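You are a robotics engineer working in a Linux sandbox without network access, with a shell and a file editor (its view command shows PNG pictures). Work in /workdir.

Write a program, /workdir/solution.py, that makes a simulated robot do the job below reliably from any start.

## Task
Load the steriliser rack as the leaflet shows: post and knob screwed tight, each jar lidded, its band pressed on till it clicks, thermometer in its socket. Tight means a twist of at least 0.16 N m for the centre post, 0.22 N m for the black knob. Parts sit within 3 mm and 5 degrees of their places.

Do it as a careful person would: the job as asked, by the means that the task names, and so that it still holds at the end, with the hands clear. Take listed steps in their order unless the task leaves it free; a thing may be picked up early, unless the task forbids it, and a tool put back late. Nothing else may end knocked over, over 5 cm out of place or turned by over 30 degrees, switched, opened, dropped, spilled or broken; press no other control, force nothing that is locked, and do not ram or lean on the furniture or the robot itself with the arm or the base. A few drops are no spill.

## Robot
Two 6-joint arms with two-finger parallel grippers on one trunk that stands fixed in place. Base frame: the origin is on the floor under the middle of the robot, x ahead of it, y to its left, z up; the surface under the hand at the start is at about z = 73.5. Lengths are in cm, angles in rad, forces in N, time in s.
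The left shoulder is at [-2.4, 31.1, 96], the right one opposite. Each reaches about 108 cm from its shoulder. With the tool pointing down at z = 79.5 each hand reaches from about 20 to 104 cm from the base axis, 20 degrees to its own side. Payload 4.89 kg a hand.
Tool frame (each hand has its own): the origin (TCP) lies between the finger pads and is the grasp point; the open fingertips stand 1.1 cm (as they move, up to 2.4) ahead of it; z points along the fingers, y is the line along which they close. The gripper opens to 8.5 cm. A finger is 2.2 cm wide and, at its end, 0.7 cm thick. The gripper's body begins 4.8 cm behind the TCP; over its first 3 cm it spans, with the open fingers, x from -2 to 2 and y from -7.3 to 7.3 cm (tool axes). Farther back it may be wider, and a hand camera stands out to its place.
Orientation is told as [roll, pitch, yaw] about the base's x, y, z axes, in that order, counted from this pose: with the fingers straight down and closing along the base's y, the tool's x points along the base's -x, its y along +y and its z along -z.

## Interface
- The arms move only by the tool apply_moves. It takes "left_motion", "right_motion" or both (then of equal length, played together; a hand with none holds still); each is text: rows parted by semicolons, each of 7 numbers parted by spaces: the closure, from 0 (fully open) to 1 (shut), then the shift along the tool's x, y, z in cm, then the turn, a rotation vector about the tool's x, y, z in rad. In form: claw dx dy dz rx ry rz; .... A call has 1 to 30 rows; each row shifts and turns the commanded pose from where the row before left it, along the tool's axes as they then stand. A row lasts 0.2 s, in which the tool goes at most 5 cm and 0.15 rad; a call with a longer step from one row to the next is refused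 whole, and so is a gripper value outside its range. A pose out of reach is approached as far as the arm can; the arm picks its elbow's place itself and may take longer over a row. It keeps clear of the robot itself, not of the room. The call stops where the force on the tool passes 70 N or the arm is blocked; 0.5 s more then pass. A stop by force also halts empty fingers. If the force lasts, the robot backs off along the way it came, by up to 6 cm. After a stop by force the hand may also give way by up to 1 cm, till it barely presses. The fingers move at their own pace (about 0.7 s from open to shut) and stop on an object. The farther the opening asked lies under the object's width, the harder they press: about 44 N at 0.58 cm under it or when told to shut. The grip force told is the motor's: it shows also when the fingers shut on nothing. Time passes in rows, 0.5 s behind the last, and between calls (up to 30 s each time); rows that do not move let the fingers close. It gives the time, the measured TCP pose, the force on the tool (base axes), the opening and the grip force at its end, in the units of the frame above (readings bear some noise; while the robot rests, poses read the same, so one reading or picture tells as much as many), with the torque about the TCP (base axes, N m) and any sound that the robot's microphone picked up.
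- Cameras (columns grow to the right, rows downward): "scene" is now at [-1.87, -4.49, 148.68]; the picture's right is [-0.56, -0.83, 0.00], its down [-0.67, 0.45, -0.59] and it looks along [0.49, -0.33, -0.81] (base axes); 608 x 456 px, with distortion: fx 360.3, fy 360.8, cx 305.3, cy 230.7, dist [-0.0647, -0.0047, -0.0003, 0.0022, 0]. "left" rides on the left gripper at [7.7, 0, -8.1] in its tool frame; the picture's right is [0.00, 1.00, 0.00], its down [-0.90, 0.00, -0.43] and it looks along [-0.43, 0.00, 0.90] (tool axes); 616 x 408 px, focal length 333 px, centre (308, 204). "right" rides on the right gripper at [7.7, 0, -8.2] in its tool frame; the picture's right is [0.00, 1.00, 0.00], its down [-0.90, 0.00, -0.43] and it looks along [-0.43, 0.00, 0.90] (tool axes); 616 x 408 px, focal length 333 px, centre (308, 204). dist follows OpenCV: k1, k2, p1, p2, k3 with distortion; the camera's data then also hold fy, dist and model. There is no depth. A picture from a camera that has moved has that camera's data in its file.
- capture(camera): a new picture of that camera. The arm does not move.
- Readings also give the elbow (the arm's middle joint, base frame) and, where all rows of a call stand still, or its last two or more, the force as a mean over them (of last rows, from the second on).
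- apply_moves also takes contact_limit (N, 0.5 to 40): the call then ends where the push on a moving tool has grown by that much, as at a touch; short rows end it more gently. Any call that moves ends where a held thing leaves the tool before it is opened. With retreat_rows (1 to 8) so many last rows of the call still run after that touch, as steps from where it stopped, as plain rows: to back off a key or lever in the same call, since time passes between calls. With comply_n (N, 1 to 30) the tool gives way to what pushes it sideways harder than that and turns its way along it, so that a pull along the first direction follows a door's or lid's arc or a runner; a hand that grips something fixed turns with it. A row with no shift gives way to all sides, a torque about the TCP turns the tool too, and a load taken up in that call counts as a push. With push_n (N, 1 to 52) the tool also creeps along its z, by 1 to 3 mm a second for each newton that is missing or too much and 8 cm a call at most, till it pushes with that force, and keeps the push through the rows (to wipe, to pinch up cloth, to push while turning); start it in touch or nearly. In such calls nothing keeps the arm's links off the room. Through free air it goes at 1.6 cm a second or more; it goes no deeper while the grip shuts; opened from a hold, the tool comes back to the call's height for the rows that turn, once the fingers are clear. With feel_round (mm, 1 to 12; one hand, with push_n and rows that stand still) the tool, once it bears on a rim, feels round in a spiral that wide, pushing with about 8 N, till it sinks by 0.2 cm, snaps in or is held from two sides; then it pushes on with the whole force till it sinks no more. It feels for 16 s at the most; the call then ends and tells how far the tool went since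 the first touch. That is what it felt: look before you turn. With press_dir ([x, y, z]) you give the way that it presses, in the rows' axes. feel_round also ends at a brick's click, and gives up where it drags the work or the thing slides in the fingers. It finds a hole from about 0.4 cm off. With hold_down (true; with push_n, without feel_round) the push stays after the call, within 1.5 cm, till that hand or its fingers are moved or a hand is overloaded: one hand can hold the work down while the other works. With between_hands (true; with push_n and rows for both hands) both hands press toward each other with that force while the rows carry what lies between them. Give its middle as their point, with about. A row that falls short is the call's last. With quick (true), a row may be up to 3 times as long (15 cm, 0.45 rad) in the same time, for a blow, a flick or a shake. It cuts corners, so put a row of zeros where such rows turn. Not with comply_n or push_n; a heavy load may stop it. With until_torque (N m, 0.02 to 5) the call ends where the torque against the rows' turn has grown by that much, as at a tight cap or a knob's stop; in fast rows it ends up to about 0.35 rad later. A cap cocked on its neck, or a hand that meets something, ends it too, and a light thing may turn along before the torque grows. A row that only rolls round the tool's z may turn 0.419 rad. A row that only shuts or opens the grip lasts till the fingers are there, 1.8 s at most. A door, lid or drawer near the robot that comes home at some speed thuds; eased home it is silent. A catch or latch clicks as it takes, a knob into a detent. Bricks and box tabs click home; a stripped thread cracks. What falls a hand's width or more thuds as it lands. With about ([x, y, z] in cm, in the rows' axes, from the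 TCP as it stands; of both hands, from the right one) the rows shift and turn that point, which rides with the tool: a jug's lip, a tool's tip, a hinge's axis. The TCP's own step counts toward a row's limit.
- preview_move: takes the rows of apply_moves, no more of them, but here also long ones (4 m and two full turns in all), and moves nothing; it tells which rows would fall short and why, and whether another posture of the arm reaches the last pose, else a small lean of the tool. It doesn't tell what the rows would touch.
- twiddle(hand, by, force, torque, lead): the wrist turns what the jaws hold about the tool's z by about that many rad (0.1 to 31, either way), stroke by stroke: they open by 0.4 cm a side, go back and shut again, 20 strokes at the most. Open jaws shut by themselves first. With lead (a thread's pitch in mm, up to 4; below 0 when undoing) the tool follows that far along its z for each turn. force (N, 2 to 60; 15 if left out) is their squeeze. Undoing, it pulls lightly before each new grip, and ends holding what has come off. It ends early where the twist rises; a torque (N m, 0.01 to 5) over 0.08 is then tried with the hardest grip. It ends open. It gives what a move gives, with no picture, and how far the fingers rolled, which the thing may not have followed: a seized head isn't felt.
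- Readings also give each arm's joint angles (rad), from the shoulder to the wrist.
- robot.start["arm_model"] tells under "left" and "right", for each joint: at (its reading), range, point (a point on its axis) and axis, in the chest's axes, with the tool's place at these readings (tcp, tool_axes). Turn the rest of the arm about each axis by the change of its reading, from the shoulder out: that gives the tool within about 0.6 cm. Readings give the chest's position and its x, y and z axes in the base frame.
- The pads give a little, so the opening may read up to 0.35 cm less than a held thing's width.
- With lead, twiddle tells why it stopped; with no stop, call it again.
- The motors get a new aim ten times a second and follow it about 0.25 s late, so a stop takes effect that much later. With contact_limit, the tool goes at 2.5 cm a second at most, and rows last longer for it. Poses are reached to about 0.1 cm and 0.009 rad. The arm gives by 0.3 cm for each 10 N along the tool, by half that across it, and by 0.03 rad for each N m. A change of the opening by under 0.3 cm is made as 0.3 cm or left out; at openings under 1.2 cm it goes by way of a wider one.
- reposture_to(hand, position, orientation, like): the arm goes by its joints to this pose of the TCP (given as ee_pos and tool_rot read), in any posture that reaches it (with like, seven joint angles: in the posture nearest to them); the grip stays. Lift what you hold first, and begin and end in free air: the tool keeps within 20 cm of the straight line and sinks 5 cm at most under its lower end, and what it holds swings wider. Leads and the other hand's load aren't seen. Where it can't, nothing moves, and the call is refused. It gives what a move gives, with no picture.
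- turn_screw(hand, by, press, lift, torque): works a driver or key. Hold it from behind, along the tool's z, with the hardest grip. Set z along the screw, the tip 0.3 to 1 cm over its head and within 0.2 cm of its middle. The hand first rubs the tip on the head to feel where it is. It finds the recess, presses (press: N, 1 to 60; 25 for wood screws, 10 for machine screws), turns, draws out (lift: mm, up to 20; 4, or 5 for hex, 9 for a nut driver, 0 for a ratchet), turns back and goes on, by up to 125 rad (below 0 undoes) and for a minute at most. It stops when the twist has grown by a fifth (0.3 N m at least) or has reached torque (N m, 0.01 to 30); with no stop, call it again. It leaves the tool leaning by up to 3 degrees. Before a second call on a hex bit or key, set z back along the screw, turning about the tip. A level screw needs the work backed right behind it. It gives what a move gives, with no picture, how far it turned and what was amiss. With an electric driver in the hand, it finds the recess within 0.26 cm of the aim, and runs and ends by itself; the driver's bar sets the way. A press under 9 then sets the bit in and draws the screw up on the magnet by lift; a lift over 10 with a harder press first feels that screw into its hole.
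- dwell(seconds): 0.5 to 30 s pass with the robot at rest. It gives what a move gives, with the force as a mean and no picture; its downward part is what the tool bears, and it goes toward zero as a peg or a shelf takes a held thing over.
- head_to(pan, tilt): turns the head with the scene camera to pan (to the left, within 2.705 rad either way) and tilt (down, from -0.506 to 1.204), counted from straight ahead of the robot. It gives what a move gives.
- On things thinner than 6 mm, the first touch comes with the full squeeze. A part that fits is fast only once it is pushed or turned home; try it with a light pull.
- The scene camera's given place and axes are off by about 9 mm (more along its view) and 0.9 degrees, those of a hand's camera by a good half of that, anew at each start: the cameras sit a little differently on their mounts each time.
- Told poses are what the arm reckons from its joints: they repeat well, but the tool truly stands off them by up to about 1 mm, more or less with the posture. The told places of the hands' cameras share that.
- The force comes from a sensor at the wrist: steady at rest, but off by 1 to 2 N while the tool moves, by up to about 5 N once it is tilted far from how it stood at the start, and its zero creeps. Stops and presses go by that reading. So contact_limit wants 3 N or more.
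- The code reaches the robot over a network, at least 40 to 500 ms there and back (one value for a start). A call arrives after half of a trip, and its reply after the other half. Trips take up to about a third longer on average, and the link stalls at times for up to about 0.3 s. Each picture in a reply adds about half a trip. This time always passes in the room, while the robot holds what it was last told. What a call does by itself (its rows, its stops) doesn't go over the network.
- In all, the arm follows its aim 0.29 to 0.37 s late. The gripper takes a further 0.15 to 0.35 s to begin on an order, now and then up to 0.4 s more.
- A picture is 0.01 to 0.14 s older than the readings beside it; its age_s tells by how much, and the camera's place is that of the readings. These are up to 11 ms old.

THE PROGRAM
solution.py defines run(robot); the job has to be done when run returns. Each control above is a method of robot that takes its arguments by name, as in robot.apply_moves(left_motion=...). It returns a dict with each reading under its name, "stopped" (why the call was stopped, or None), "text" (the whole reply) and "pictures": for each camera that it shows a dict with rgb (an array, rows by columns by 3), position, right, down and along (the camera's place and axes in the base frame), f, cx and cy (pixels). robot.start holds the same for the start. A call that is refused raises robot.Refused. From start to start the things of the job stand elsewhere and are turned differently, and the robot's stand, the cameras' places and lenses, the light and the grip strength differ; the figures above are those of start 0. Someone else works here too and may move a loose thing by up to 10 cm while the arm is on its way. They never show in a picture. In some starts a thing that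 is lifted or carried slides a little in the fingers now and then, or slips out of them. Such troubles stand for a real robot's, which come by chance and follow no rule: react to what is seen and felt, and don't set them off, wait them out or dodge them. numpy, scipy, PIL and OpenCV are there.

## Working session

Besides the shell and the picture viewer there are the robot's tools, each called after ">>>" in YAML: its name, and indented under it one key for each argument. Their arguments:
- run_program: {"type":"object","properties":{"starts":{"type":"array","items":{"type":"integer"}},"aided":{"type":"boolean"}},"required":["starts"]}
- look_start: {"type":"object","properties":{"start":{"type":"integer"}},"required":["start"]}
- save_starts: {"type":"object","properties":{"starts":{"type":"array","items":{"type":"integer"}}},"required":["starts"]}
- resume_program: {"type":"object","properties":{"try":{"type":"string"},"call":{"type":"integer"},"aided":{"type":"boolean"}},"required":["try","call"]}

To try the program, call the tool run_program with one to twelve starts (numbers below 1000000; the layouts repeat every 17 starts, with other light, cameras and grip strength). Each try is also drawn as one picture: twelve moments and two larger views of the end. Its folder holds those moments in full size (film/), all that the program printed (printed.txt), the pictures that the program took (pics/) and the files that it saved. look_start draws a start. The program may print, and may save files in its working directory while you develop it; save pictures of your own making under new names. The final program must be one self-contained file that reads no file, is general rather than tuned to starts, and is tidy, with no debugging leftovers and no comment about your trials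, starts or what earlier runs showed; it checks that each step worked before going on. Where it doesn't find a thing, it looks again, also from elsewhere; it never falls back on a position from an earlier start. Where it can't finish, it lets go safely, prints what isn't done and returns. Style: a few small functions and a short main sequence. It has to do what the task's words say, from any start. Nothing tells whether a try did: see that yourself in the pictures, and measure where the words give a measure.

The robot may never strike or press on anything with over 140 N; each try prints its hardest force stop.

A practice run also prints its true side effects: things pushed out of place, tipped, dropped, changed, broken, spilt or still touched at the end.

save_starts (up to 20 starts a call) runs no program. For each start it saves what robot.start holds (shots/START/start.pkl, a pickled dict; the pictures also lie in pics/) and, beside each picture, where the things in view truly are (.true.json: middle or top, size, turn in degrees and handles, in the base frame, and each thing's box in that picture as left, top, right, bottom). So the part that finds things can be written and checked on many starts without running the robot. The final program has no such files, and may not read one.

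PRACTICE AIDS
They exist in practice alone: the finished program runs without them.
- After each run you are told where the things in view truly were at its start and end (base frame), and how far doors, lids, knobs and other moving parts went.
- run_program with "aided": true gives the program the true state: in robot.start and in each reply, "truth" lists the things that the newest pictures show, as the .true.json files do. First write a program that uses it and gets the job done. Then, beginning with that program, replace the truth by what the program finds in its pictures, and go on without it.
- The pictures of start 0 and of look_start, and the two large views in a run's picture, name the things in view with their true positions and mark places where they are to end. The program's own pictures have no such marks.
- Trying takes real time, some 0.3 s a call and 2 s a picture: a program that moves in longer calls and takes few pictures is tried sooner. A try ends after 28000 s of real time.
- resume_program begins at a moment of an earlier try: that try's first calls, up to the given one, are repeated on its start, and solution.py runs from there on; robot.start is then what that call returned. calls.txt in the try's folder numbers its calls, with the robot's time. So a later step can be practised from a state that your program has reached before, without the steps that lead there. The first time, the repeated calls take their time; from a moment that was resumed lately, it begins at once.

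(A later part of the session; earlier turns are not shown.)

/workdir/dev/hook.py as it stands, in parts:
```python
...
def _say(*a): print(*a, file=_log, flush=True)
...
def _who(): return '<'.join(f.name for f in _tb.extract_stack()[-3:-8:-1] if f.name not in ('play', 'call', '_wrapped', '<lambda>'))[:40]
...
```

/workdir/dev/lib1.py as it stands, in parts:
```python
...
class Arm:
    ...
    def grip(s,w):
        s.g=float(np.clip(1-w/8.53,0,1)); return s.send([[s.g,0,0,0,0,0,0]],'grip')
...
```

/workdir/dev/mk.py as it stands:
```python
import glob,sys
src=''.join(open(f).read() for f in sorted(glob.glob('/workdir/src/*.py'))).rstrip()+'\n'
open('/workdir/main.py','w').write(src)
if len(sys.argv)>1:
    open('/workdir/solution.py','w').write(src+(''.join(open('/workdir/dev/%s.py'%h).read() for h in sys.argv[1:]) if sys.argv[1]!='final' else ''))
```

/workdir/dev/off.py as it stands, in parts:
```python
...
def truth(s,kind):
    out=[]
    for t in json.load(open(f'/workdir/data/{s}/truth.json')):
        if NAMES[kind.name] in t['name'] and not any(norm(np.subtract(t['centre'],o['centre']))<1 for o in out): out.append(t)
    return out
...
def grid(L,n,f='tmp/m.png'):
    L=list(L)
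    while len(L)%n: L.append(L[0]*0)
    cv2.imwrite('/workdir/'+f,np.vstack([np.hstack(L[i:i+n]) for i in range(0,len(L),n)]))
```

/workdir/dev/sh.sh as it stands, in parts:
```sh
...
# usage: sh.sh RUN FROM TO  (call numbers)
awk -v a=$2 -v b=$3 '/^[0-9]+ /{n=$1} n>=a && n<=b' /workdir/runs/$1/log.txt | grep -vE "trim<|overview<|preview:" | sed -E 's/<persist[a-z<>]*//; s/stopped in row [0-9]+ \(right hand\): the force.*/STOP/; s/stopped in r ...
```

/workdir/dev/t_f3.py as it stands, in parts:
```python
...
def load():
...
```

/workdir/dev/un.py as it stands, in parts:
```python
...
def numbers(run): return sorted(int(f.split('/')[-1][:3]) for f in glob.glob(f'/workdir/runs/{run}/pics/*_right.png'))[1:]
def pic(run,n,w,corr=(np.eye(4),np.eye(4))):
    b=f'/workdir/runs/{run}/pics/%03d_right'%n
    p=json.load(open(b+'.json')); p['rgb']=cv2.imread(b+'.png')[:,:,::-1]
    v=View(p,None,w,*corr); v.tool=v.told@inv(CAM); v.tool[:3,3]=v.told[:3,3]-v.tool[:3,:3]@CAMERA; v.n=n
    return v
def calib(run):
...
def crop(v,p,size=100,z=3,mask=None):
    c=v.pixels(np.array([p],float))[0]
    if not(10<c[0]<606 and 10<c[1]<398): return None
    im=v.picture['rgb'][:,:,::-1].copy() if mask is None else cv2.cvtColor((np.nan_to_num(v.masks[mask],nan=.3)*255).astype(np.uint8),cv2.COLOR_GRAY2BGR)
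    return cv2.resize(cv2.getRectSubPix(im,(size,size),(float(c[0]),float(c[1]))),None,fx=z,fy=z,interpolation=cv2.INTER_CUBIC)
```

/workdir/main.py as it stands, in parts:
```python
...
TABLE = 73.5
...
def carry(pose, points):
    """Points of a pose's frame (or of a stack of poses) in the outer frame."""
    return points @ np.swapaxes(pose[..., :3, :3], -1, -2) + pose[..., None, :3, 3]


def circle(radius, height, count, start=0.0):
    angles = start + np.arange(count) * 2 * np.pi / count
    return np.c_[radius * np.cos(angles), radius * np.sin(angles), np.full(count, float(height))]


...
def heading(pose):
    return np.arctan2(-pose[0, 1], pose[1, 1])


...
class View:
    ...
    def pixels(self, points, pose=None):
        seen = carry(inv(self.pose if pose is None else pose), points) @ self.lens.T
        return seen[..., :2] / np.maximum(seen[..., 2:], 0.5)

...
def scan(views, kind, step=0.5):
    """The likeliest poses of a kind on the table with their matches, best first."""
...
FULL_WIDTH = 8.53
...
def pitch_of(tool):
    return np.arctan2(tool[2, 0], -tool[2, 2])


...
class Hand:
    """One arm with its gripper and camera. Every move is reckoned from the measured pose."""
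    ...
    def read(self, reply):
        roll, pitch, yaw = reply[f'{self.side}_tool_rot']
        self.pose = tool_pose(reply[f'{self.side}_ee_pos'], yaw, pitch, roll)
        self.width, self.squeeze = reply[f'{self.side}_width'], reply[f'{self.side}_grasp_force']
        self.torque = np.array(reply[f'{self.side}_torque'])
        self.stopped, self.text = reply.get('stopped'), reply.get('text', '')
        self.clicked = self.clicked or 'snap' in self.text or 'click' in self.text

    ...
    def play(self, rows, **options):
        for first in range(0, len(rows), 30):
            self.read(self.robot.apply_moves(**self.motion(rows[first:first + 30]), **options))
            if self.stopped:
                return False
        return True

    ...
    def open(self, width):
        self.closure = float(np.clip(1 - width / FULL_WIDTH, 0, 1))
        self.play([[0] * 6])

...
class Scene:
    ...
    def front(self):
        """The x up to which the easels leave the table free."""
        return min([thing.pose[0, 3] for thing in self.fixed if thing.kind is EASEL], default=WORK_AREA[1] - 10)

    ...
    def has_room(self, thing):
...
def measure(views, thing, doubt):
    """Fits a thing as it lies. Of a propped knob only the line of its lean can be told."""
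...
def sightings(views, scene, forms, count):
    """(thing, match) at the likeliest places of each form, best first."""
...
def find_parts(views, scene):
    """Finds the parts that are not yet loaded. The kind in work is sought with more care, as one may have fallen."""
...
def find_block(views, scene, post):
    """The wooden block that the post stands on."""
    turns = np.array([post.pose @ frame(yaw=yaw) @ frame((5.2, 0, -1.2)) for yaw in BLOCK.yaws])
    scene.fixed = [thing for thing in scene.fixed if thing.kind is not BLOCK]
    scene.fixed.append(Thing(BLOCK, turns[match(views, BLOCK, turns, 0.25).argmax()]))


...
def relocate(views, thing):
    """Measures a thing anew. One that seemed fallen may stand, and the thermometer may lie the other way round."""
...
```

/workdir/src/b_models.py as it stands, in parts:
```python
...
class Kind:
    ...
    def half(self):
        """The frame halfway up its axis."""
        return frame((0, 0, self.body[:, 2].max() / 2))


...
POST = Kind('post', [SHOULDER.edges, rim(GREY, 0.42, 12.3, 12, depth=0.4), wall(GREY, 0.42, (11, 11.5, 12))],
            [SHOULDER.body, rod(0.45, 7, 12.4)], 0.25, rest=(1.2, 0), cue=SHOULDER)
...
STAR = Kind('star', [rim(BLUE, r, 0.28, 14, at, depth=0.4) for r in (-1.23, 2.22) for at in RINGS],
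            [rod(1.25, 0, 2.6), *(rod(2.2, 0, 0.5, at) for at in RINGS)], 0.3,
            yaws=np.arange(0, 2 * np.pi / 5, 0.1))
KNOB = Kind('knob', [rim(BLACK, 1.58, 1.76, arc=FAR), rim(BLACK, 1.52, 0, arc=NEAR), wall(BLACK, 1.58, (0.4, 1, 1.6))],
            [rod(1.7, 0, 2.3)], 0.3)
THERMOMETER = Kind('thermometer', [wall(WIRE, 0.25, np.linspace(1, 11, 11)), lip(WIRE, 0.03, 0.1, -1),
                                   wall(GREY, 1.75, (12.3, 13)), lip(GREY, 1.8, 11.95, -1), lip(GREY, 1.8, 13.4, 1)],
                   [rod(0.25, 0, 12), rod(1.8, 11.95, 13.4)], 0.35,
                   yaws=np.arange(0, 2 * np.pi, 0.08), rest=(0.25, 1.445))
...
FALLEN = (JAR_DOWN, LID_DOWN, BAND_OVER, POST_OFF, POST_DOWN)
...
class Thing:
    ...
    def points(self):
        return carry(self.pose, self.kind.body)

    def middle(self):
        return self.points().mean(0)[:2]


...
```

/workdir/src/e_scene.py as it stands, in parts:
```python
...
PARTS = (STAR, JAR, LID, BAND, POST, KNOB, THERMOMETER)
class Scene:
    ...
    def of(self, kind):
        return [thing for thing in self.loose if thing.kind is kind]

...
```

View /workdir/tmp/m.png

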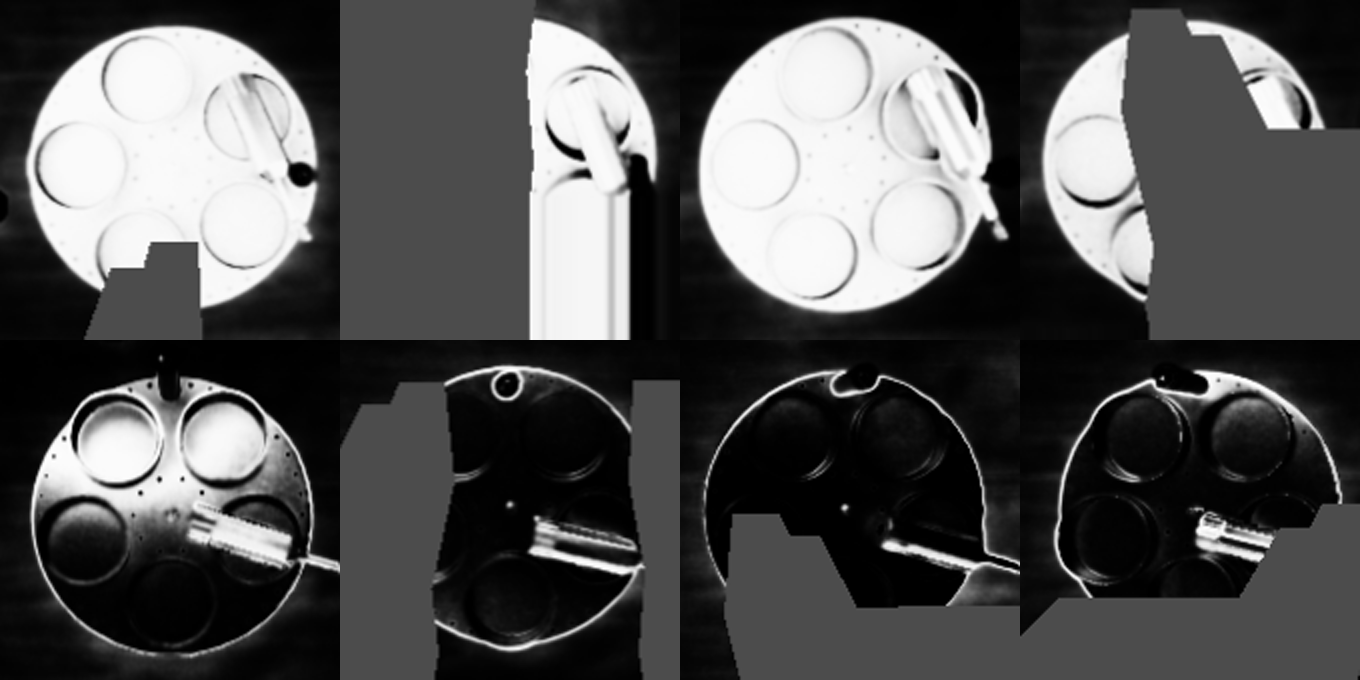

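```bash
cd /workdir && for f in runs/01[78]_*/log.txt runs/02[23]_*/log.txt runs/036_*/log.txt; do grep -H -B2 "left the tool" $f | grep -v "fit \|choose\|preview" | sed 's/runs\///; s/\/log.txt//' | awk '{ $0=substr($0,1,200); print }' | grep "left the tool\|take<\|bring" | cut -c1-210; done | grep "left the tool" | awk '{print $1,$2,$3,$4,$5,"...", $(NF-12),$(NF-11),$(NF-10),$(NF-9),$(NF-8),$(NF-7),$(NF-6),$(NF-5)}' | head -50; grep -h -B8 "MISHAP it slipped" runs/036_start29/log.txt | cut -c1-220 | head -40
```

```text
017_start0:377 move<withdraw<confirm<press_band [61.26 -42.55 91.19] ... in row 2 (right hand): the held thing
017_start0:409 move<withdraw<confirm<press_band [56.47 -36.28 91.21] ... in row 2 (right hand): the held thing
017_start0:438 move<withdraw<confirm<press_band [49.31 -38.78 90.82] ... in row 2 (right hand): the held thing
017_start0:468 move<withdraw<confirm<press_band [49.30 -46.55 91.29] ... in row 2 (right hand): the held thing
017_start10:324 move<withdraw<confirm<press_band [71.46 -46.43 91.06] ... in row 2 (right hand): the held thing
017_start10:354 move<withdraw<confirm<press_band [66.54 -40.19 91.23] ... in row 2 (right hand): the held thing
017_start10:380 move<withdraw<confirm<press_band [59.33 -42.81 91.37] ... in row 2 (right hand): the held thing
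017_start10:416 move<withdraw<confirm<press_band [59.54 -50.67 91.40] ... in row 2 (right hand): the held thing
017_start10:447 move<withdraw<confirm<press_band [67.07 -52.67 91.14] ... in row 2 (right hand): the held thing
017_start12:342 move<withdraw<confirm<press_band [57.74 -33.80 90.81] ... in row 2 (right hand): the held thing
017_start12:373 move<withdraw<confirm<press_band [50.33 -36.33 90.82] ... in row 2 (right hand): the held thing
017_start12:400 move<withdraw<confirm<press_band [50.48 -44.10 90.85] ... in row 2 (right hand): the held thing
017_start12:427 move<withdraw<confirm<press_band [58.08 -46.31 90.26] ... in row 2 (right hand): the held thing
017_start15:325 move<withdraw<confirm<press_band [63.99 -39.58 91.47] ... in row 2 (right hand): the held thing
017_start15:353 move<withdraw<confirm<press_band [58.63 -33.93 91.40] ... in row 2 (right hand): the held thing
017_start15:381 move<withdraw<confirm<press_band [51.57 -37.19 91.46] ... in row 2 (right hand): the held thing
017_start15:412 move<withdraw<confirm<press_band [52.73 -44.99 91.00] ... in row 2 (right hand): the held thing
017_start15:441 move<withdraw<confirm<press_band [60.46 -46.43 90.71] ... in row 2 (right hand): the held thing
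017_start16:375 move<withdraw<confirm<press_band [60.21 -51.10 90.60] ... in row 2 (right hand): the held thing
017_start16:403 move<withdraw<confirm<press_band [55.70 -44.71 91.35] ... in row 2 (right hand): the held thing
017_start16:470 move<withdraw<confirm<press_band [48.22 -54.91 90.91] ... in row 2 (right hand): the held thing
017_start16:498 move<withdraw<confirm<press_band [55.64 -57.29 91.37] ... in row 2 (right hand): the held thing
017_start2:353 move<withdraw<confirm<press_band [60.88 -44.43 91.32] ... in row 2 (right hand): the held thing
017_start2:386 move<withdraw<confirm<press_band [53.47 -46.96 90.78] ... in row 2 (right hand): the held thing
017_start2:418 move<withdraw<confirm<press_band [53.50 -54.69 90.81] ... in row 2 (right hand): the held thing
017_start2:448 move<withdraw<confirm<press_band [60.83 -57.17 91.42] ... in row 2 (right hand): the held thing
017_start3:80 take<fetch<put<persist [45.95 -12.98 83.34] ... in row 4 (right hand): the held thing
017_start3:139 take<fetch<put<persist [35.82 -46.30 83.20] ... in row 4 (right hand): the held thing
017_start5:482 move<withdraw<confirm<press_band [51.52 -40.14 91.49] ... in row 2 (right hand): the held thing
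017_start5:545 move<withdraw<confirm<press_band [48.17 -52.32 91.46] ... in row 2 (right hand): the held thing
017_start5:578 move<withdraw<confirm<press_band [55.86 -52.02 91.43] ... in row 2 (right hand): the held thing
017_start5:607 move<withdraw<confirm<press_band [58.08 -44.58 90.88] ... in row 2 (right hand): the held thing
017_start5:623 move<bring<set_in<fetch [60.49 -11.08 92.75] ... in row 4 (right hand): the held thing
018_start0:391 move<withdraw<press<persist [56.53 -36.25 90.62] ... in row 2 (right hand): the held thing
018_start0:422 move<withdraw<press<persist [49.18 -38.76 90.71] ... in row 2 (right hand): the held thing
018_start0:450 move<withdraw<press<persist [49.25 -46.45 91.22] ... in row 2 (right hand): the held thing
018_start12:400 move<withdraw<press<persist [57.73 -33.83 90.41] ... in row 2 (right hand): the held thing
018_start12:432 move<withdraw<press<persist [50.40 -36.25 91.40] ... in row 2 (right hand): the held thing
018_start12:458 move<withdraw<press<persist [50.51 -44.06 91.45] ... in row 2 (right hand): the held thing
018_start12:491 move<withdraw<press<persist [58.01 -46.40 90.71] ... in row 2 (right hand): the held thing
018_start18:323 move<withdraw<press<persist [67.56 -51.65 91.11] ... in row 2 (right hand): the held thing
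018_start18:384 move<withdraw<press<persist [71.89 -39.69 91.31] ... in row 2 (right hand): the held thing
018_start18:397 move<bring<set_in<fetch [55.24 0.60 91.77] ... in row 6 (right hand): the held thing
018_start18:523 move<withdraw<press<persist [64.11 -39.33 91.44] ... in row 2 (right hand): the held thing
018_start21:324 move<withdraw<press<persist [60.14 -40.78 91.50] ... in row 2 (right hand): the held thing
018_start21:354 move<withdraw<press<persist [55.63 -34.65 91.50] ... in row 2 (right hand): the held thing
018_start21:383 move<withdraw<press<persist [48.26 -36.93 91.32] ... in row 2 (right hand): the held thing
018_start21:412 move<withdraw<press<persist [48.21 -44.87 91.40] ... in row 2 (right hand): the held thing
018_start21:446 move<withdraw<press<persist [55.57 -47.16 91.33] ... in row 2 (right hand): the held thing
018_start23:90 move<bring<set_in<fetch [67.20 -30.39 95.03] ... in row 5 (right hand): the held thing
   fit jar <genexpr><measure<<genexpr><relocate<tak v117 [40.44 -5.02 73.50] lean 0.0 moved [0.03 -0.03 0.00] score 0.74 err [0.04 -0.02 0.00] tilt 0
118 feel<trim<grasp<take {'contact_limit': 8} [40.44 -5.01 86.13] [0.01 0.01 0.79] F [-0 -0 0] w 7.07 0 t374/429
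119 feel<trim<grasp<take {'contact_limit': 8} [40.40 -5.01 86.05] [-0.00 -0.01 0.78] F [-0 0 0] w 7.07 0 t375/430
120 feel<trim<grasp<take {'contact_limit': 8} [40.41 -5.01 86.05] [0.00 -0.00 0.78] F [-0 0 0] w 7.07 0 t376/431
121 feel<grasp<take<fetch {'contact_limit': 8} [40.43 -5.06 79.13] [-0.00 0.00 0.78] F [-0 -0 1] w 7.07 0 t383/436
122 open<grasp<take<fetch  [40.41 -5.06 79.13] [-0.00 0.01 0.78] F [0 -1 1] w 5.74 26 t386/438
123 take<fetch<put<persist  [40.39 -5.10 83.09] [-0.00 0.00 0.78] F [0 1 0] w 4.77 0 t388/440 stopped in row 4 (right hand): the held thing left the tool; the commanded 
124 holds<take<fetch<put  [40.39 -5.10 83.09] [-0.00 0.00 0.78] F [-0 0 0] w 5.03 0 t390/442
!! MISHAP it slipped
--
320 move<take<fetch<put  [42.60 -60.64 91.94] [0.01 0.00 -0.79] F [1 -0 1] w 6.88 0 t831/849
321 feel<take<fetch<put {'contact_limit': 8} [42.68 -60.72 82.74] [-0.00 0.00 -0.79] F [1 -1 1] w 6.88 0 t836/852
   fit band <genexpr><measure<<genexpr><relocate<tak v322 [42.65 -60.70 73.50] lean 0.0 moved [0.00 -0.01 0.00] score 0.95 err [0.05 -0.10 0.00] tilt 0
323 feel<grasp<take<fetch {'contact_limit': 8} [42.70 -60.74 75.80] [-0.00 -0.00 -0.78] F [1 -1 1] w 6.88 0 t844/857
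324 feel<trim<grasp<take {'contact_limit': 8} [42.61 -60.71 75.70] [-0.00 -0.00 -0.78] F [1 -1 1] w 6.88 0 t845/857
325 open<grasp<take<fetch  [42.63 -60.71 75.73] [0.01 -0.00 -0.78] F [1 -1 1] w 5.7 30 t847/859
326 take<fetch<put<persist  [42.62 -60.67 79.70] [0.01 -0.00 -0.78] F [0 -1 -0] w 4.88 0 t849/861 stopped in row 4 (right hand): the held thing left the tool; the commanded 
327 holds<take<fetch<put  [42.62 -60.67 79.71] [0.01 -0.00 -0.78] F [0 -1 0] w 4.88 0 t851/862
!! MISHAP it slipped
--
420 move<take<fetch<put  [36.33 -88.45 91.96] [0.00 0.00 -1.18] F [0 -0 0] w 6.92 0 t1058/1056
421 feel<take<fetch<put {'contact_limit': 8} [36.40 -88.42 82.71] [-0.00 0.00 -1.18] F [0 -1 1] w 6.92 0 t1063/1059
   fit band <genexpr><measure<<genexpr><relocate<tak v422 [36.42 -88.42 73.50] lean 0.0 moved [0.01 0.01 0.00] score 0.90 err [0.02 -0.02 0.00] tilt 0
423 feel<grasp<take<fetch {'contact_limit': 8} [36.40 -88.44 75.78] [0.00 -0.00 -1.18] F [0 -1 1] w 6.92 0 t1070/1063
424 open<grasp<take<fetch  [36.41 -88.45 75.80] [-0.00 -0.01 -1.18] F [-0 -0 4] w 5.74 34 t1072/1065
425 take<fetch<put<persist  [36.45 -88.41 79.76] [-0.00 -0.01 -1.18] F [0 -0 -1] w 5.74 34 t1074/1067
427 move<bring<set_in<fetch  [44.67 -71.80 91.84] [0.00 -0.01 -0.96] F [-0 -0 0] w 4.81 0 t1077/1070 heard: thud stopped in row 9 (right hand): the held thing left the tool; the commanded 
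428 holds<bring<set_in<fetch  [44.67 -71.79 91.85] [0.00 -0.01 -0.96] F [-0 -1 0] w 4.81 0 t1079/1071
!! MISHAP it slipped
--
502 move<take<fetch<put  [41.55 -76.23 91.97] [0.00 0.00 -1.05] F [0 -1 0] w 6.99 0 t1241/1217
503 feel<take<fetch<put {'contact_limit': 8} [41.52 -76.25 82.79] [0.00 0.00 -1.05] F [0 -0 0] w 6.99 0 t1246/1220
   fit band <genexpr><measure<<genexpr><relocate<tak v504 [41.56 -76.25 73.50] lean 0.0 moved [0.06 -0.02 0.00] score 0.91 err [0.06 -0.05 0.00] tilt 0
505 feel<grasp<take<fetch {'contact_limit': 8} [41.54 -76.26 75.82] [0.00 0.00 -1.05] F [0 -0 1] w 6.99 0 t1253/1224
506 feel<trim<grasp<take {'contact_limit': 8} [41.56 -76.27 75.71] [0.00 0.00 -1.05] F [0 -0 1] w 6.99 0 t1255/1225
507 open<grasp<take<fetch  [41.55 -76.26 75.72] [0.00 0.00 -1.05] F [0 -0 1] w 5.7 35 t1257/1227
508 take<fetch<put<persist  [41.55 -76.25 79.68] [0.00 0.00 -1.05] F [0 -1 0] w 4.85 0 t1259/1229 stopped in row 5 (right hand): the held thing left the tool; the commanded 
509 holds<take<fetch<put  [41.55 -76.25 79.67] [0.00 0.00 -1.05] F [0 -0 0] w 4.85 0 t1261/1230
!! MISHAP it slipped
```

```bash
cd /workdir && cat dev/exp2.py; cat runs/037_start130/printed.txt; ls runs/037_start130/pics | tail -60 | grep png | tr '\n' ' '
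```

```text
_lower = lower; _done = set(); _rng = np.random.default_rng(int(_time.time() * 1000) % 100000)
def lower(hand, tool, hover, search=3):
    k = hand.load.thing.kind
    if 'set_in' in _who() and (k not in _done or (k.count > 1 and _rng.random() < 0.15)):
        _done.add(k)
        top = (hand.pose - tool)[2, 3]
        h = _rng.uniform(min(hover, top), top) if _rng.random() < 0.6 else top
        _say('   EXP drop', k.name, 'from %.1f' % h)
        print('EXP drop', k.name, 'from %.1f' % h)
        hand.feel(raised(tool, h), step=1)
        c = hand.closure; hand.open(hand.width + 0.5); hand.closure = c; hand.play([[0] * 6])
        return False
    return _lower(hand, tool, hover, search)
knob: the fingers met something
knob: the fingers met something
thermometer: it slipped
The rack is loaded.
621_right.png 625_right.png 628_right.png 631_right.png 636_right.png 645_right.png 677_right.png 680_right.png 683_right.png 686_right.png 690_right.png 696_right.png 715_right.png 718_right.png 721_right.png 726_right.png 742_right.png 746_right.png 749_right.png 753_right.png 756_right.png 761_right.png 764_right.png 767_right.png 770_right.png 773_right.png 776_right.png 781_right.png 789_right.png 800_right.png 
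```

```bash
cd /workdir && sed -n '575,650p' runs/037_start130/calls.txt | awk '{printf "%s %s %s; ", $1,$2,substr($4,1,7)}'; cd dev && cat > t_tmp.py <<'E'
from un import *
run='037_start130'; ns=numbers(run); corr,sc=calib(run)
for n in ns:
    if 520<n<700:
        v=pic(run,n,4.6,corr); print(n,v.tool[:3,3].round(1),round(heading(v.tool),2),round(pitch_of(v.tool),2),end=' | ')
E
python t_tmp.py
```

```text
575 1133.2 preview; 576 1133.3 preview; 577 1136.4 apply_m; 578 1136.5 capture; 579 1155.1 preview; 580 1157.0 apply_m; 581 1157.1 capture; 582 1157.3 preview; 583 1159.4 apply_m; 584 1159.5 capture; 585 1159.7 preview; 586 1161.5 apply_m; 587 1161.6 capture; 588 1162.2 preview; 589 1163.5 apply_m; 590 1166.1 apply_m; 591 1170.3 apply_m; 592 1170.4 capture; 593 1172.5 apply_m; 594 1173.4 apply_m; 595 1179.9 apply_m; 596 1180.8 apply_m; 597 1182.3 apply_m; 598 1184.1 apply_m; 599 1184.2 preview; 600 1187.1 apply_m; 601 1187.2 capture; 602 1188.4 apply_m; 603 1189.3 apply_m; 604 1190.2 apply_m; 605 1191.2 apply_m; 606 1194.3 apply_m; 607 1195.6 apply_m; 608 1196.9 apply_m; 609 1197.8 apply_m; 610 1198.7 apply_m; 611 1199.7 apply_m; 612 1200.6 apply_m; 613 1201.5 apply_m; 614 1202.4 apply_m; 615 1203.7 apply_m; 616 1273.3 twiddle; 617 1341.7 twiddle; 618 1379.7 twiddle; 619 1381.0 apply_m; 620 1381.1 preview; 621 1382.6 apply_m; 622 1384.1 apply_m; 623 1385.0 apply_m; 624 1385.9 apply_m; 625 1386.8 apply_m; 626 1387.7 apply_m; 627 1390.0 apply_m; 628 1391.1 apply_m; 629 1391.2 preview; 630 1393.1 apply_m; 631 1393.2 capture; 632 1393.3 preview; 633 1394.9 apply_m; 634 1395.0 capture; 635 1395.5 preview; 636 1398.8 apply_m; 637 1398.9 capture; 638 1399.0 preview; 639 1402.0 apply_m; 640 1402.1 capture; 641 1402.2 preview; 642 1402.4 preview; 643 1405.1 apply_m; 644 1405.2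 capture; 645 1405.9 preview; 646 1408.5 apply_m; 647 1411.4 apply_m; 648 1415.3 apply_m; 649 1415.4 capture; 650 1417.0 apply_m; 523 [ 56.5 -43.5  92.8] 0.04 0.0 | 528 [ 56.4 -43.6  86.5] 0.04 0.0 | 531 [ 56.4 -43.5  93.5] 0.04 0.0 | 534 [ 66.3 -83.2 104.7] 0.0 0.44 | 537 [ 66.4 -55.3 104.7] 0.0 0.44 | 541 [ 75.3 -69.  104.9] -0.01 0.44 | 546 [ 67.2 -69.2  83.2] -0.35 -0.0 | 558 [ 44.1 -78.1 112.6] -0.01 0.43 | 561 [ 44.1 -38.  112.5] 0.0 0.44 | 564 [ 44.4   2.  112.9] -0.0 0.44 | 568 [ 64.8   1.9 112.8] -0.0 0.3 | 571 [ 70.1 -38.1 112.9] -0.01 0.44 | 575 [ 65.  -77.9 113. ] 0.01 0.3 | 579 [ 66.2 -83.2 104.8] -0.0 0.44 | 582 [ 66.3 -55.1 104.8] -0.0 0.44 | 585 [ 75.3 -69.2 104.8] -0.0 0.44 | 590 [ 67.  -69.2  83.3] -0.39 -0.0 | 601 [ 53.2 -98.3 112.6] -0.0 0.44 | 604 [ 53.1 -58.1 112.8] 0.0 0.44 | 607 [ 53.3 -18.  112.6] -0.0 0.44 | 611 [ 73.9 -18.1 112.8] 0.0 0.3 | 615 [ 73.8 -58.1 112.9] -0.0 0.3 | 621 [ 62.3 -98.  110.4] 0.0 0.0 | 625 [ 66.3 -83.2 104.7] 0.0 0.44 | 628 [ 66.3 -55.1 104.8] 0.0 0.44 | 631 [ 75.3 -69.3 104.7] -0.0 0.44 | 636 [ 67.1 -69.2  83.3] -0.32 -0.0 | 645 [ 56.3 -43.5  92.2] -0.35 -0.0 | 677 [ 47.4 -50.  104.9] 0.0 0.44 | 680 [ 47.2 -37.9 104.7] -0.0 0.45 | 683 [ 54.2 -94.2 104.4] -0.0 0.45 | 686 [ 54.1 -66.1 104.7] -0.0 0.44 | 690 [ 68.7 -79.8 105.1] 0.0 0.3 | 696 [ 52.  -76.7  83.9] -0.87 -0.0 | 
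```

```bash
cd /workdir/dev && cat > t_tmp.py <<'E'
from un import *
run='037_start130'; ns=numbers(run); corr,sc=calib(run)
views=[pic(run,n,8.53,corr) for n in ns[:6]]; find_parts(views,sc)
pv=[pic(run,n,8.53,corr) for n in ns[12:15]]; post=sc.of(POST)[0]; relocate(pv,post); find_block(pv,sc,post); B=sc.fixed[-1]
print('post',post.pose[:3,3].round(2),'block',B.pose[:3,3].round(2),heading(B.pose),'easels',[t.pose[:2,3] for t in sc.fixed[:2]])
L=[]
for g in ((534,537,541,546),(579,582,585,590),(625,628,631,636)):
    vs=[pic(run,n,w,corr) for n,w in zip(g,(3.8,3.8,3.8,4.61))]
    k=sc.of(KNOB)[0]; relocate(vs[:3],k); print(k.pose[:3,3].round(2),k.propped,end=' -> '); relocate(vs,k); print(k.pose[:3,3].round(2),k.propped, 'in block frame',carry(inv(B.pose),k.pose[None,:3,3]).round(2))
    v=vs[-1]; im=v.picture['rgb'][:,:,::-1].copy()
    for u in v.pixels(B.points()): cv2.circle(im,tuple(u.astype(int)),1,(255,255,0),-1)
    for u in v.pixels(k.points()): cv2.circle(im,tuple(u.astype(int)),1,(0,255,0),-1)
    L.append(im)
L.append(cv2.resize(crop(vs[2],k.pose[:3,3],150,3),(616,408)))
grid(L,2)
E
python t_tmp.py
```

```text
post [ 62.32 -65.77  74.7 ] block [ 61.14 -60.71  73.5 ] 1.8 easels [array([ 71.5, -65. ]), array([ 71.5, -16.5])]Traceback (most recent call last):
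  File "/workdir/dev/t_tmp.py", line 9, in <module>
    k=sc.of(KNOB)[0]; relocate(vs[:3],k); print(k.pose[:3,3].round(2),k.propped,end=' -> '); relocate(vs,k); print(k.pose[:3,3].round(2),k.propped, 'in block frame',carry(inv(B.pose),k.pose[None,:3,3]).round(2))
                      ~~~~~~~~^^^^^^^^^^
  File "/workdir/main.py", line 844, in relocate
    expect(score > seen.kind.sure, 'it is not where it was')
    ~~~~~~^^^^^^^^^^^^^^^^^^^^^^^^^^^^^^^^^^^^^^^^^^^^^^^^^^
  File "/workdir/main.py", line 832, in expect
    raise Mishap(trouble)
main.Mishap: it is not where it was
```

View /workdir/tmp/m.png

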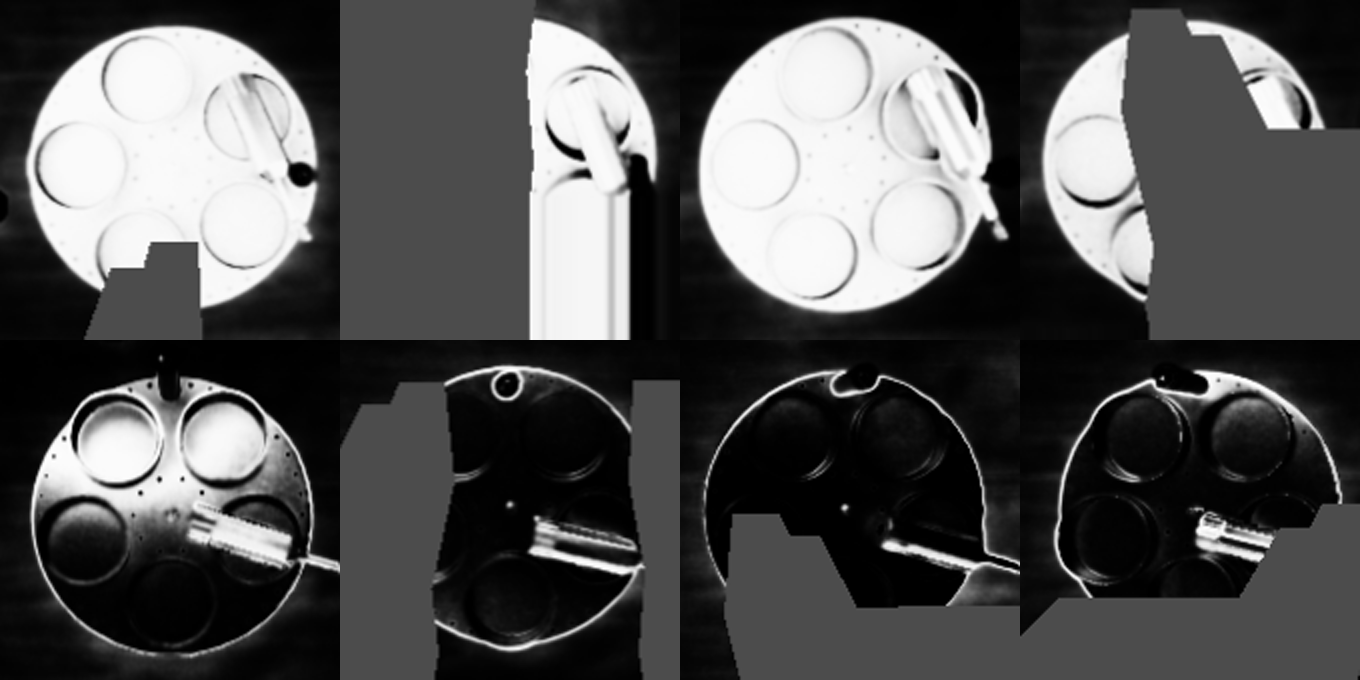

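```bash
cd /workdir/dev && cat > t_tmp2.py <<'E'
from un import *
run='037_start130'; ns=numbers(run); corr,sc=calib(run)
views=[pic(run,n,8.53,corr) for n in ns[:6]]; find_parts(views,sc)
print([(t.kind.name,t.middle().round(1)) for t in sc.loose])
for th,s in sightings(views,sc,[KNOB],6): print(th.pose[:3,3].round(1),round(s,2),th.propped)
print([(p[:2,3],round(float(s),2)) for p,s in scan(views,KNOB)[:12]])
E
python t_tmp2.py
```

```text
[('star', array([58.2, -4.1])), ('jar', array([27.6, -0.9])), ('jar', array([ 33.1, -26.2])), ('jar', array([ 51.5, -28. ])), ('jar', array([ 59.2, -21. ])), ('jar', array([43.4, -8.4])), ('lid', array([ 56.6, -93.2])), ('lid', array([ 44.1, -73.2])), ('lid', array([ 45.6, -81.4])), ('lid', array([ 40.1, -54.2])), ('lid', array([ 31.5, -50. ])), ('band', array([ 51. , -62.6])), ('band', array([43.3,  3.9])), ('band', array([ 55.6, -73.2])), ('band', array([ 33.1, -62.8])), ('band', array([ 35.6, -84.9])), ('post', array([ 62.3, -65.8])), ('knob', array([ 17.5, -47.4])), ('thermometer', array([ 54.9, -80.1]))]
[17.2 -9.4 77. ] 0.61 True
[ 67.1 -69.2  73.5] 0.52 False
[18.7  0.2 76.5] 0.43 True
[ 74.1 -25.7  74.7] 0.22 False
[17.3 -6.8 74.7] 0.18 False
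[ 19.2 -25.   78. ] 0.17 True
[(array([ 67. , -69.5]), 0.52), (array([ 56.5, -93.5]), 0.39), (array([ 55.5, -73. ]), 0.28), (array([ 31.5, -50. ]), 0.27), (array([ 44., -73.]), 0.26), (array([ 39.5, -54. ]), 0.26), (array([ 74. , -26.5]), 0.25), (array([43.5,  4. ]), 0.25), (array([ 51. , -62.5]), 0.24), (array([ 16. , -46.5]), 0.24), (array([ 93.5, -59. ]), 0.23), (array([ 45.5, -81.5]), 0.23)]
```

```bash
cd /workdir && ls data/0 | head -3; python - <<'E'
import json
for s in (0,11):
    T=json.load(open(f'/workdir/data/{s}/truth.json')); print(s,len(T),sorted(set(t['name'][:22] for t in T)))
E
cat dev/t_rank.py | head -30
```

```text
band0.pkl
band0.png
band1.pkl
0 21 ['black knob', 'blue hold-down star', 'brass band', 'centre post', 'dial thermometer', 'glass lid', 'jar of cherries', 'leaflet', 'steriliser rack']
11 22 ['black knob', 'blue hold-down star', 'brass band', 'centre post', 'dial thermometer', 'glass lid', 'jar of cherries', 'leaflet', 'steriliser rack', 'wooden parts block']
from un import *
from multiprocessing import Pool
cv2.setNumThreads(1)
def peaks(views,kind,n=40,step=.5):
    near,far,right,left=WORK_AREA; size=int((far-near)/step),int((left-right)/step)
    poses=[frame((near,right,TABLE+kind.rest[0]),yaw,kind.rest[1]) for yaw in kind.yaws]
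    maps=[match_grid(views,kind,p,size,step) for p in poses]; score,turn=np.max(maps,0),np.argmax(maps,0)
    pk=np.argwhere(score==cv2.dilate(score,np.ones((13,13)))); pk=pk[np.argsort(-score[tuple(pk.T)])[:n]]
    return [(frame((x*step,y*step,0))@poses[turn[y,x]],score[y,x]) for y,x in pk]
def one(run):
    s=int(run.split('start')[1])%17; corr,sc=calib(run); vs=[pic(run,n,8.53,corr) for n in numbers(run)[:6]]; out=f'{run[4:]:9}L{s:<2}'
    for kind in (POST,KNOB):
        T=truth(s,kind)
        if not T: out+=' | no truth'; continue
        c=np.array(T[0]['centre'][:2]); P=[p for p,_ in peaks(vs,kind)]; P=[p for p in P if sc.has_room(Thing(kind,p))][:16]
        R=[measure(vs,Thing(kind,p),.6) for p in P]; ok=[norm(t.middle()-c)<1 for t,_ in R]
        out+=f' | {kind.name} rank {ok.index(True) if any(ok) else -1:2} true {max([s for (t,s),o in zip(R,ok) if o],default=0):.2f} false {max(s for (t,s),o in zip(R,ok) if not o):.2f}'
    return out
if __name__=='__main__':
    runs=sorted(f.split('/')[-1] for f in glob.glob('/workdir/runs/0[23][47]_start1??') if '034' not in f)
    with Pool(4) as p:
        for o in p.imap(one,runs): print(o,flush=True)
```

```bash
cd /workdir/dev && cat > t_all.py <<'E'
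"""All first surveys of unaided runs: every measured candidate of every form, cached."""
from un import *
from multiprocessing import Pool
cv2.setNumThreads(1)
FORMS=[*PARTS,*FALLEN]
def one(run):
    f=f'/workdir/tmp/all_{run}.pkl'
    if os.path.exists(f): return run
    corr,sc=calib(run); vs=[pic(run,n,8.53,corr) for n in numbers(run)[:6]]; out={}
    for i,form in enumerate(FORMS):
        rows=[]
        P=[(Thing(form,p),s) for p,s in scan(vs,form)]
        if form in FALLEN: sc.loose=known
        else: sc.loose=[] if form is STAR else list(known)
        for t,s0 in [p for p in P if sc.has_room(p[0])][:form.count+6 if form not in FALLEN else 5]:
            m,s=measure(vs,t,0.6); rows.append((float(s0),float(s),m.pose,m.propped,bool(sc.has_room(m))))
        out[i]=rows
        if form not in FALLEN:
            if form is STAR: known=[]
            T=truth(int(run.split('start')[1])%17,form)
            known+=[Thing(form,r[2]) for r in sorted(rows,key=lambda r:-r[1]) if any(norm(Thing(form,r[2]).middle()-t['centre'][:2])<(4 if form is THERMOMETER else 1.2) for t in T)][:form.count]
    pickle.dump((out,sc.rack,sc.front()),open(f,'wb')); return run
RUNS=sorted(f.split('/')[-1] for f in glob.glob('/workdir/runs/0[23][47]_start1??') if '034' not in f)
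if __name__=='__main__':
    with Pool(2) as p:
        for o in p.imap(one,RUNS[::-1]): print(o,time.strftime('%X'),flush=True)
E
rm -f ../tmp/all_*.pkl; nohup python t_all.py > ../tmp/t_all.out 2>&1 &
sleep 400; cat ../tmp/t_all.out
```

```text
037_start135 06:51:17
037_start134 06:51:19
037_start133 06:52:23
037_start132 06:52:30
037_start131 06:53:29
037_start130 06:53:40
037_start129 06:54:32
037_start128 06:54:42
037_start127 06:55:39
037_start126 06:55:39
037_start125 06:56:39
037_start124 06:56:39
```

```bash
cd /workdir && cat > dev/exp4.py <<'E'

# drops parts at a random moment of the carry (practice only)
_rng = np.random.default_rng(int(_time.time() * 1000) % 100000); _count = {}
_ODDS = {'post': 0.8, 'jar': 0.45, 'lid': 0.2, 'band': 0.2, 'star': 0.5, 'knob': 0.7, 'thermometer': 0.5}
_move = Hand.move
def _dropmove(hand, *goals):
    who = _who()
    if hand.load and who.startswith('bring<set_in<fetch'):
        k = hand.load.thing.kind
        if _count.get(k, 0) < (2 if k.count > 1 else 1) and not _count.get('last') and _rng.random() < _ODDS[k.name]:
            _count[k] = _count.get(k, 0) + 1; _count['last'] = True
            rows = hand.rows(goals)[:30]; at = int(_rng.integers(0, max(len(rows) - 2, 1)))
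            loose = float(np.clip(1 - (hand.load.grip.width + 0.5) / FULL_WIDTH, 0, 1))
            text = '; '.join(' '.join(f'{v:.5f}' for v in (loose if i >= at else hand.closure, *row)) for i, row in enumerate(rows[:at + 4]))
            hand.read(hand.robot.apply_moves(right_motion=text))
            _say('   EXP drop', k.name, 'row', at, 'of', len(rows)); print('EXP drop', k.name, at, 'of', len(rows))
            hand.play([[0] * 6] * 2)
            return False
        _count['last'] = False
    return _move(hand, *goals)
Hand.move = _dropmove
E
cat > dev/t_all2.py <<'E'
from t_all import *
stat={}
for run in RUNS:
    f=f'/workdir/tmp/all_{run}.pkl'
    if not os.path.exists(f): continue
    out,rack,front=pickle.load(open(f,'rb')); L=int(run.split('start')[1])%17
    for i,form in enumerate(FORMS):
        T=truth(L,form) if form not in FALLEN else []; got=set()
        for s0,s,pose,prop,room in out[i]:
            t=Thing(form,pose); m=(pose@form.half())[:3,3]
            ok=[j for j,x in enumerate(T) if norm(t.middle()-x['centre'][:2])<(4 if form is THERMOMETER else 1.2)]
            inl=min(t.middle()[0]-front+48,54-abs(t.middle()[1]-rack[1,3]))
            if ok and ok[0] in got: continue
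            got|=set(ok)
            if ok or room: stat.setdefault((i,bool(ok)),[]).append((s,s0,m[2]-TABLE,inl,run[4:],m[:2].round(0),prop))
        if len(got)<len(T): print('MISSED',run,form.name,len(got),len(T))
f=lambda r:'%.2f(scan %.2f h%.1f inl%.0f %s %s%s)'%(*r[:5],r[5],'P'*r[6])
for i,form in enumerate(FORMS):
    T=sorted(stat.get((i,True),[]),key=lambda r:r[0]); F=sorted(stat.get((i,False),[]),key=lambda r:-r[0])
    print(form.name,'FALLEN'*(form in FALLEN),'sure',form.sure,'n',len(T))
    if T: print('   true ',*map(f,T[:2]),'hmax %.1f'%max(r[2] for r in T),'inland min %.1f'%min(r[3] for r in T))
    print('   false',*map(f,F[:6]),sep='\n      ')
E
sleep 560; cat tmp/t_all.out | wc -l
```

```text
30
```

```bash
sleep 200; cd /workdir/dev; wc -l ../tmp/t_all.out; python t_all2.py
```

```text
36 ../tmp/t_all.out
star  sure 0.3 n 36
   true  0.75(scan 0.78 h1.3 inl18 start115 [ 64. -12.]) 0.78(scan 0.90 h1.3 inl21 start109 [60. -8.]) hmax 1.3 inland min 14.5
   false
      0.50(scan 0.51 h1.3 inl15 start133 [45. -7.])
      0.50(scan 0.52 h1.3 inl8 start101 [47. -5.])
      0.48(scan 0.50 h1.3 inl8 start118 [48. -5.])
      0.48(scan 0.52 h1.3 inl18 start122 [58. -4.])
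      0.47(scan 0.50 h1.3 inl7 start116 [54.  1.])
      0.47(scan 0.48 h1.3 inl7 start133 [54.  1.])
jar  sure 0.25 n 180
   true  0.43(scan 0.49 h3.7 inl4 start101 [41. -2.]) 0.43(scan 0.50 h3.7 inl5 start135 [41. -1.]) hmax 3.7 inland min -2.0
   false
      0.23(scan 0.13 h3.7 inl-7 start104 [22.  3.])
      0.23(scan 0.09 h3.7 inl-3 start101 [20.  3.])
      0.22(scan 0.13 h3.7 inl-7 start108 [21.  5.])
      0.21(scan 0.14 h3.7 inl-7 start107 [21.  5.])
      0.19(scan 0.13 h3.7 inl-11 start108 [21. 19.])
      0.18(scan 0.14 h3.7 inl-4 start102 [  44. -101.])
lid  sure 0.25 n 180
   true  0.40(scan 0.50 h1.5 inl11 start135 [ 62. -94.]) 0.46(scan 0.55 h1.5 inl11 start118 [ 61. -94.]) hmax 1.5 inland min -1.1
   false
      0.18(scan 0.20 h1.5 inl5 start125 [ 65. -95.])
      0.17(scan 0.27 h1.5 inl13 start133 [ 36. -78.])
      0.17(scan 0.27 h1.5 inl37 start118 [ 63. -68.])
      0.16(scan 0.22 h1.5 inl-7 start125 [  58. -107.])
      0.15(scan 0.26 h1.5 inl12 start116 [ 36. -78.])
      0.15(scan 0.25 h1.5 inl37 start101 [ 62. -68.])
band  sure 0.3 n 168
   true  0.53(scan 0.50 h0.8 inl4 start133 [27. -3.]) 0.60(scan 0.71 h0.8 inl9 start135 [ 33. -72.]) hmax 0.8 inland min -0.5
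   false
      0.86(scan 0.94 h0.8 inl1 start132 [74.  5.])
      0.82(scan 0.91 h0.8 inl7 start103 [ 58. -92.])
      0.82(scan 0.79 h0.8 inl3 start132 [ 32. -93.])
      0.81(scan 0.82 h0.8 inl6 start125 [ 65. -94.])
      0.77(scan 0.86 h0.8 inl7 start120 [ 59. -92.])
      0.75(scan 0.84 h0.8 inl1 start103 [54.  7.])
post  sure 0.25 n 36
   true  0.40(scan 0.54 h7.4 inl31 start132 [ 71. -71.]) 0.44(scan 0.62 h7.4 inl31 start115 [ 71. -71.]) hmax 7.4 inland min 26.5
   false
      0.42(scan 0.37 h7.4 inl-7 start121 [ 21. -10.])
      0.41(scan 0.37 h7.4 inl-7 start121 [ 21. -50.])
      0.41(scan 0.32 h7.4 inl-6 start106 [  54. -101.])
      0.37(scan 0.34 h7.4 inl11 start104 [ 74. -93.])
      0.36(scan 0.34 h7.4 inl-4 start115 [ 24. -10.])
      0.36(scan 0.33 h7.4 inl12 start121 [ 74. -93.])
knob  sure 0.3 n 19
   true  0.32(scan 0.35 h2.4 inl26 start121 [ 68. -79.]) 0.35(scan 0.36 h2.4 inl26 start104 [ 68. -79.]) hmax 2.4 inland min 14.8
   false
      0.78(scan 0.24 h5.1 inl-6 start130 [ 17. -47.]P)
      0.75(scan 0.20 h4.5 inl-11 start121 [17. -9.]P)
      0.74(scan 0.20 h4.6 inl-6 start123 [17. -9.]P)
      0.73(scan 0.19 h6.1 inl-5 start113 [ 18. -39.]P)
      0.73(scan 0.19 h6.3 inl-5 start133 [ 18. -10.]P)
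      0.73(scan 0.32 h6.0 inl-5 start114 [ 18. -48.]P)
thermometer  sure 0.35 n 36
   true  0.37(scan 0.45 h1.1 inl44 start128 [ 78. -54.]) 0.41(scan 0.42 h2.1 inl5 start135 [  60. -101.]P) hmax 2.5 inland min 5.5
   false
      0.54(scan 0.31 h2.0 inl-4 start121 [28.  9.]P)
      0.54(scan 0.31 h5.0 inl-13 start125 [  59. -114.]P)
      0.53(scan 0.36 h1.1 inl-7 start115 [49. 13.])
      0.52(scan 0.38 h1.8 inl2 start118 [  60. -101.]P)
      0.51(scan 0.33 h2.0 inl-5 start111 [30. 10.]P)
      0.50(scan 0.31 h3.6 inl-12 start111 [22. 18.]P)
jar FALLEN sure 0.3 n 0
   false
      0.33(scan 0.28 h2.9 inl2 start132 [73.  3.])
      0.30(scan 0.25 h2.9 inl2 start132 [73.  4.])
      0.26(scan 0.24 h2.9 inl36 start118 [ 60. -68.])
      0.25(scan 0.28 h2.9 inl16 start104 [ 69. -89.])
      0.24(scan 0.27 h2.9 inl16 start121 [ 69. -89.])
      0.24(scan 0.22 h2.9 inl7 start125 [ 64. -92.])
lid FALLEN sure 0.3 n 0
   false
      0.25(scan 0.30 h1.7 inl3 start132 [ 32. -94.])
      0.25(scan 0.30 h1.7 inl4 start115 [ 31. -94.])
      0.19(scan 0.26 h1.7 inl8 start103 [ 58. -92.])
      0.18(scan 0.31 h1.7 inl0 start132 [74.  6.])
      0.16(scan 0.19 h1.7 inl10 start124 [79. -3.])
      0.16(scan 0.16 h1.7 inl1 start108 [49.  7.])
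band FALLEN sure 0.3 n 0
   false
      0.49(scan 0.66 h0.8 inl0 start132 [74.  6.])
      0.46(scan 0.57 h0.8 inl3 start132 [ 31. -94.])
      0.40(scan 0.66 h0.8 inl6 start125 [ 65. -94.])
      0.40(scan 0.60 h0.8 inl0 start125 [49.  8.])
      0.38(scan 0.61 h0.8 inl2 start103 [54.  7.])
      0.35(scan 0.60 h0.8 inl7 start103 [ 58. -92.])
post FALLEN sure 0.25 n 0
   false
      0.36(scan 0.31 h6.2 inl11 start104 [ 75. -94.])
      0.36(scan 0.31 h6.2 inl11 start121 [ 75. -94.])
      0.32(scan 0.31 h6.2 inl9 start132 [76. -3.])
      0.31(scan 0.28 h6.2 inl9 start115 [76. -3.])
      0.31(scan 0.44 h6.2 inl11 start101 [ 70. -94.])
      0.30(scan 0.32 h6.2 inl11 start125 [76. -2.])
post FALLEN sure 0.6 n 0
   false
      0.58(scan 0.51 h1.8 inl16 start112 [ 82. -10.]P)
      0.56(scan 0.42 h1.7 inl16 start112 [ 82. -10.]P)
      0.55(scan 0.49 h2.6 inl16 start129 [81. -9.]P)
      0.54(scan 0.47 h2.9 inl15 start115 [76. -9.]P)
      0.53(scan 0.51 h2.3 inl16 start129 [ 82. -10.]P)
      0.52(scan 0.42 h1.3 inl15 start117 [72. -2.]P)
```

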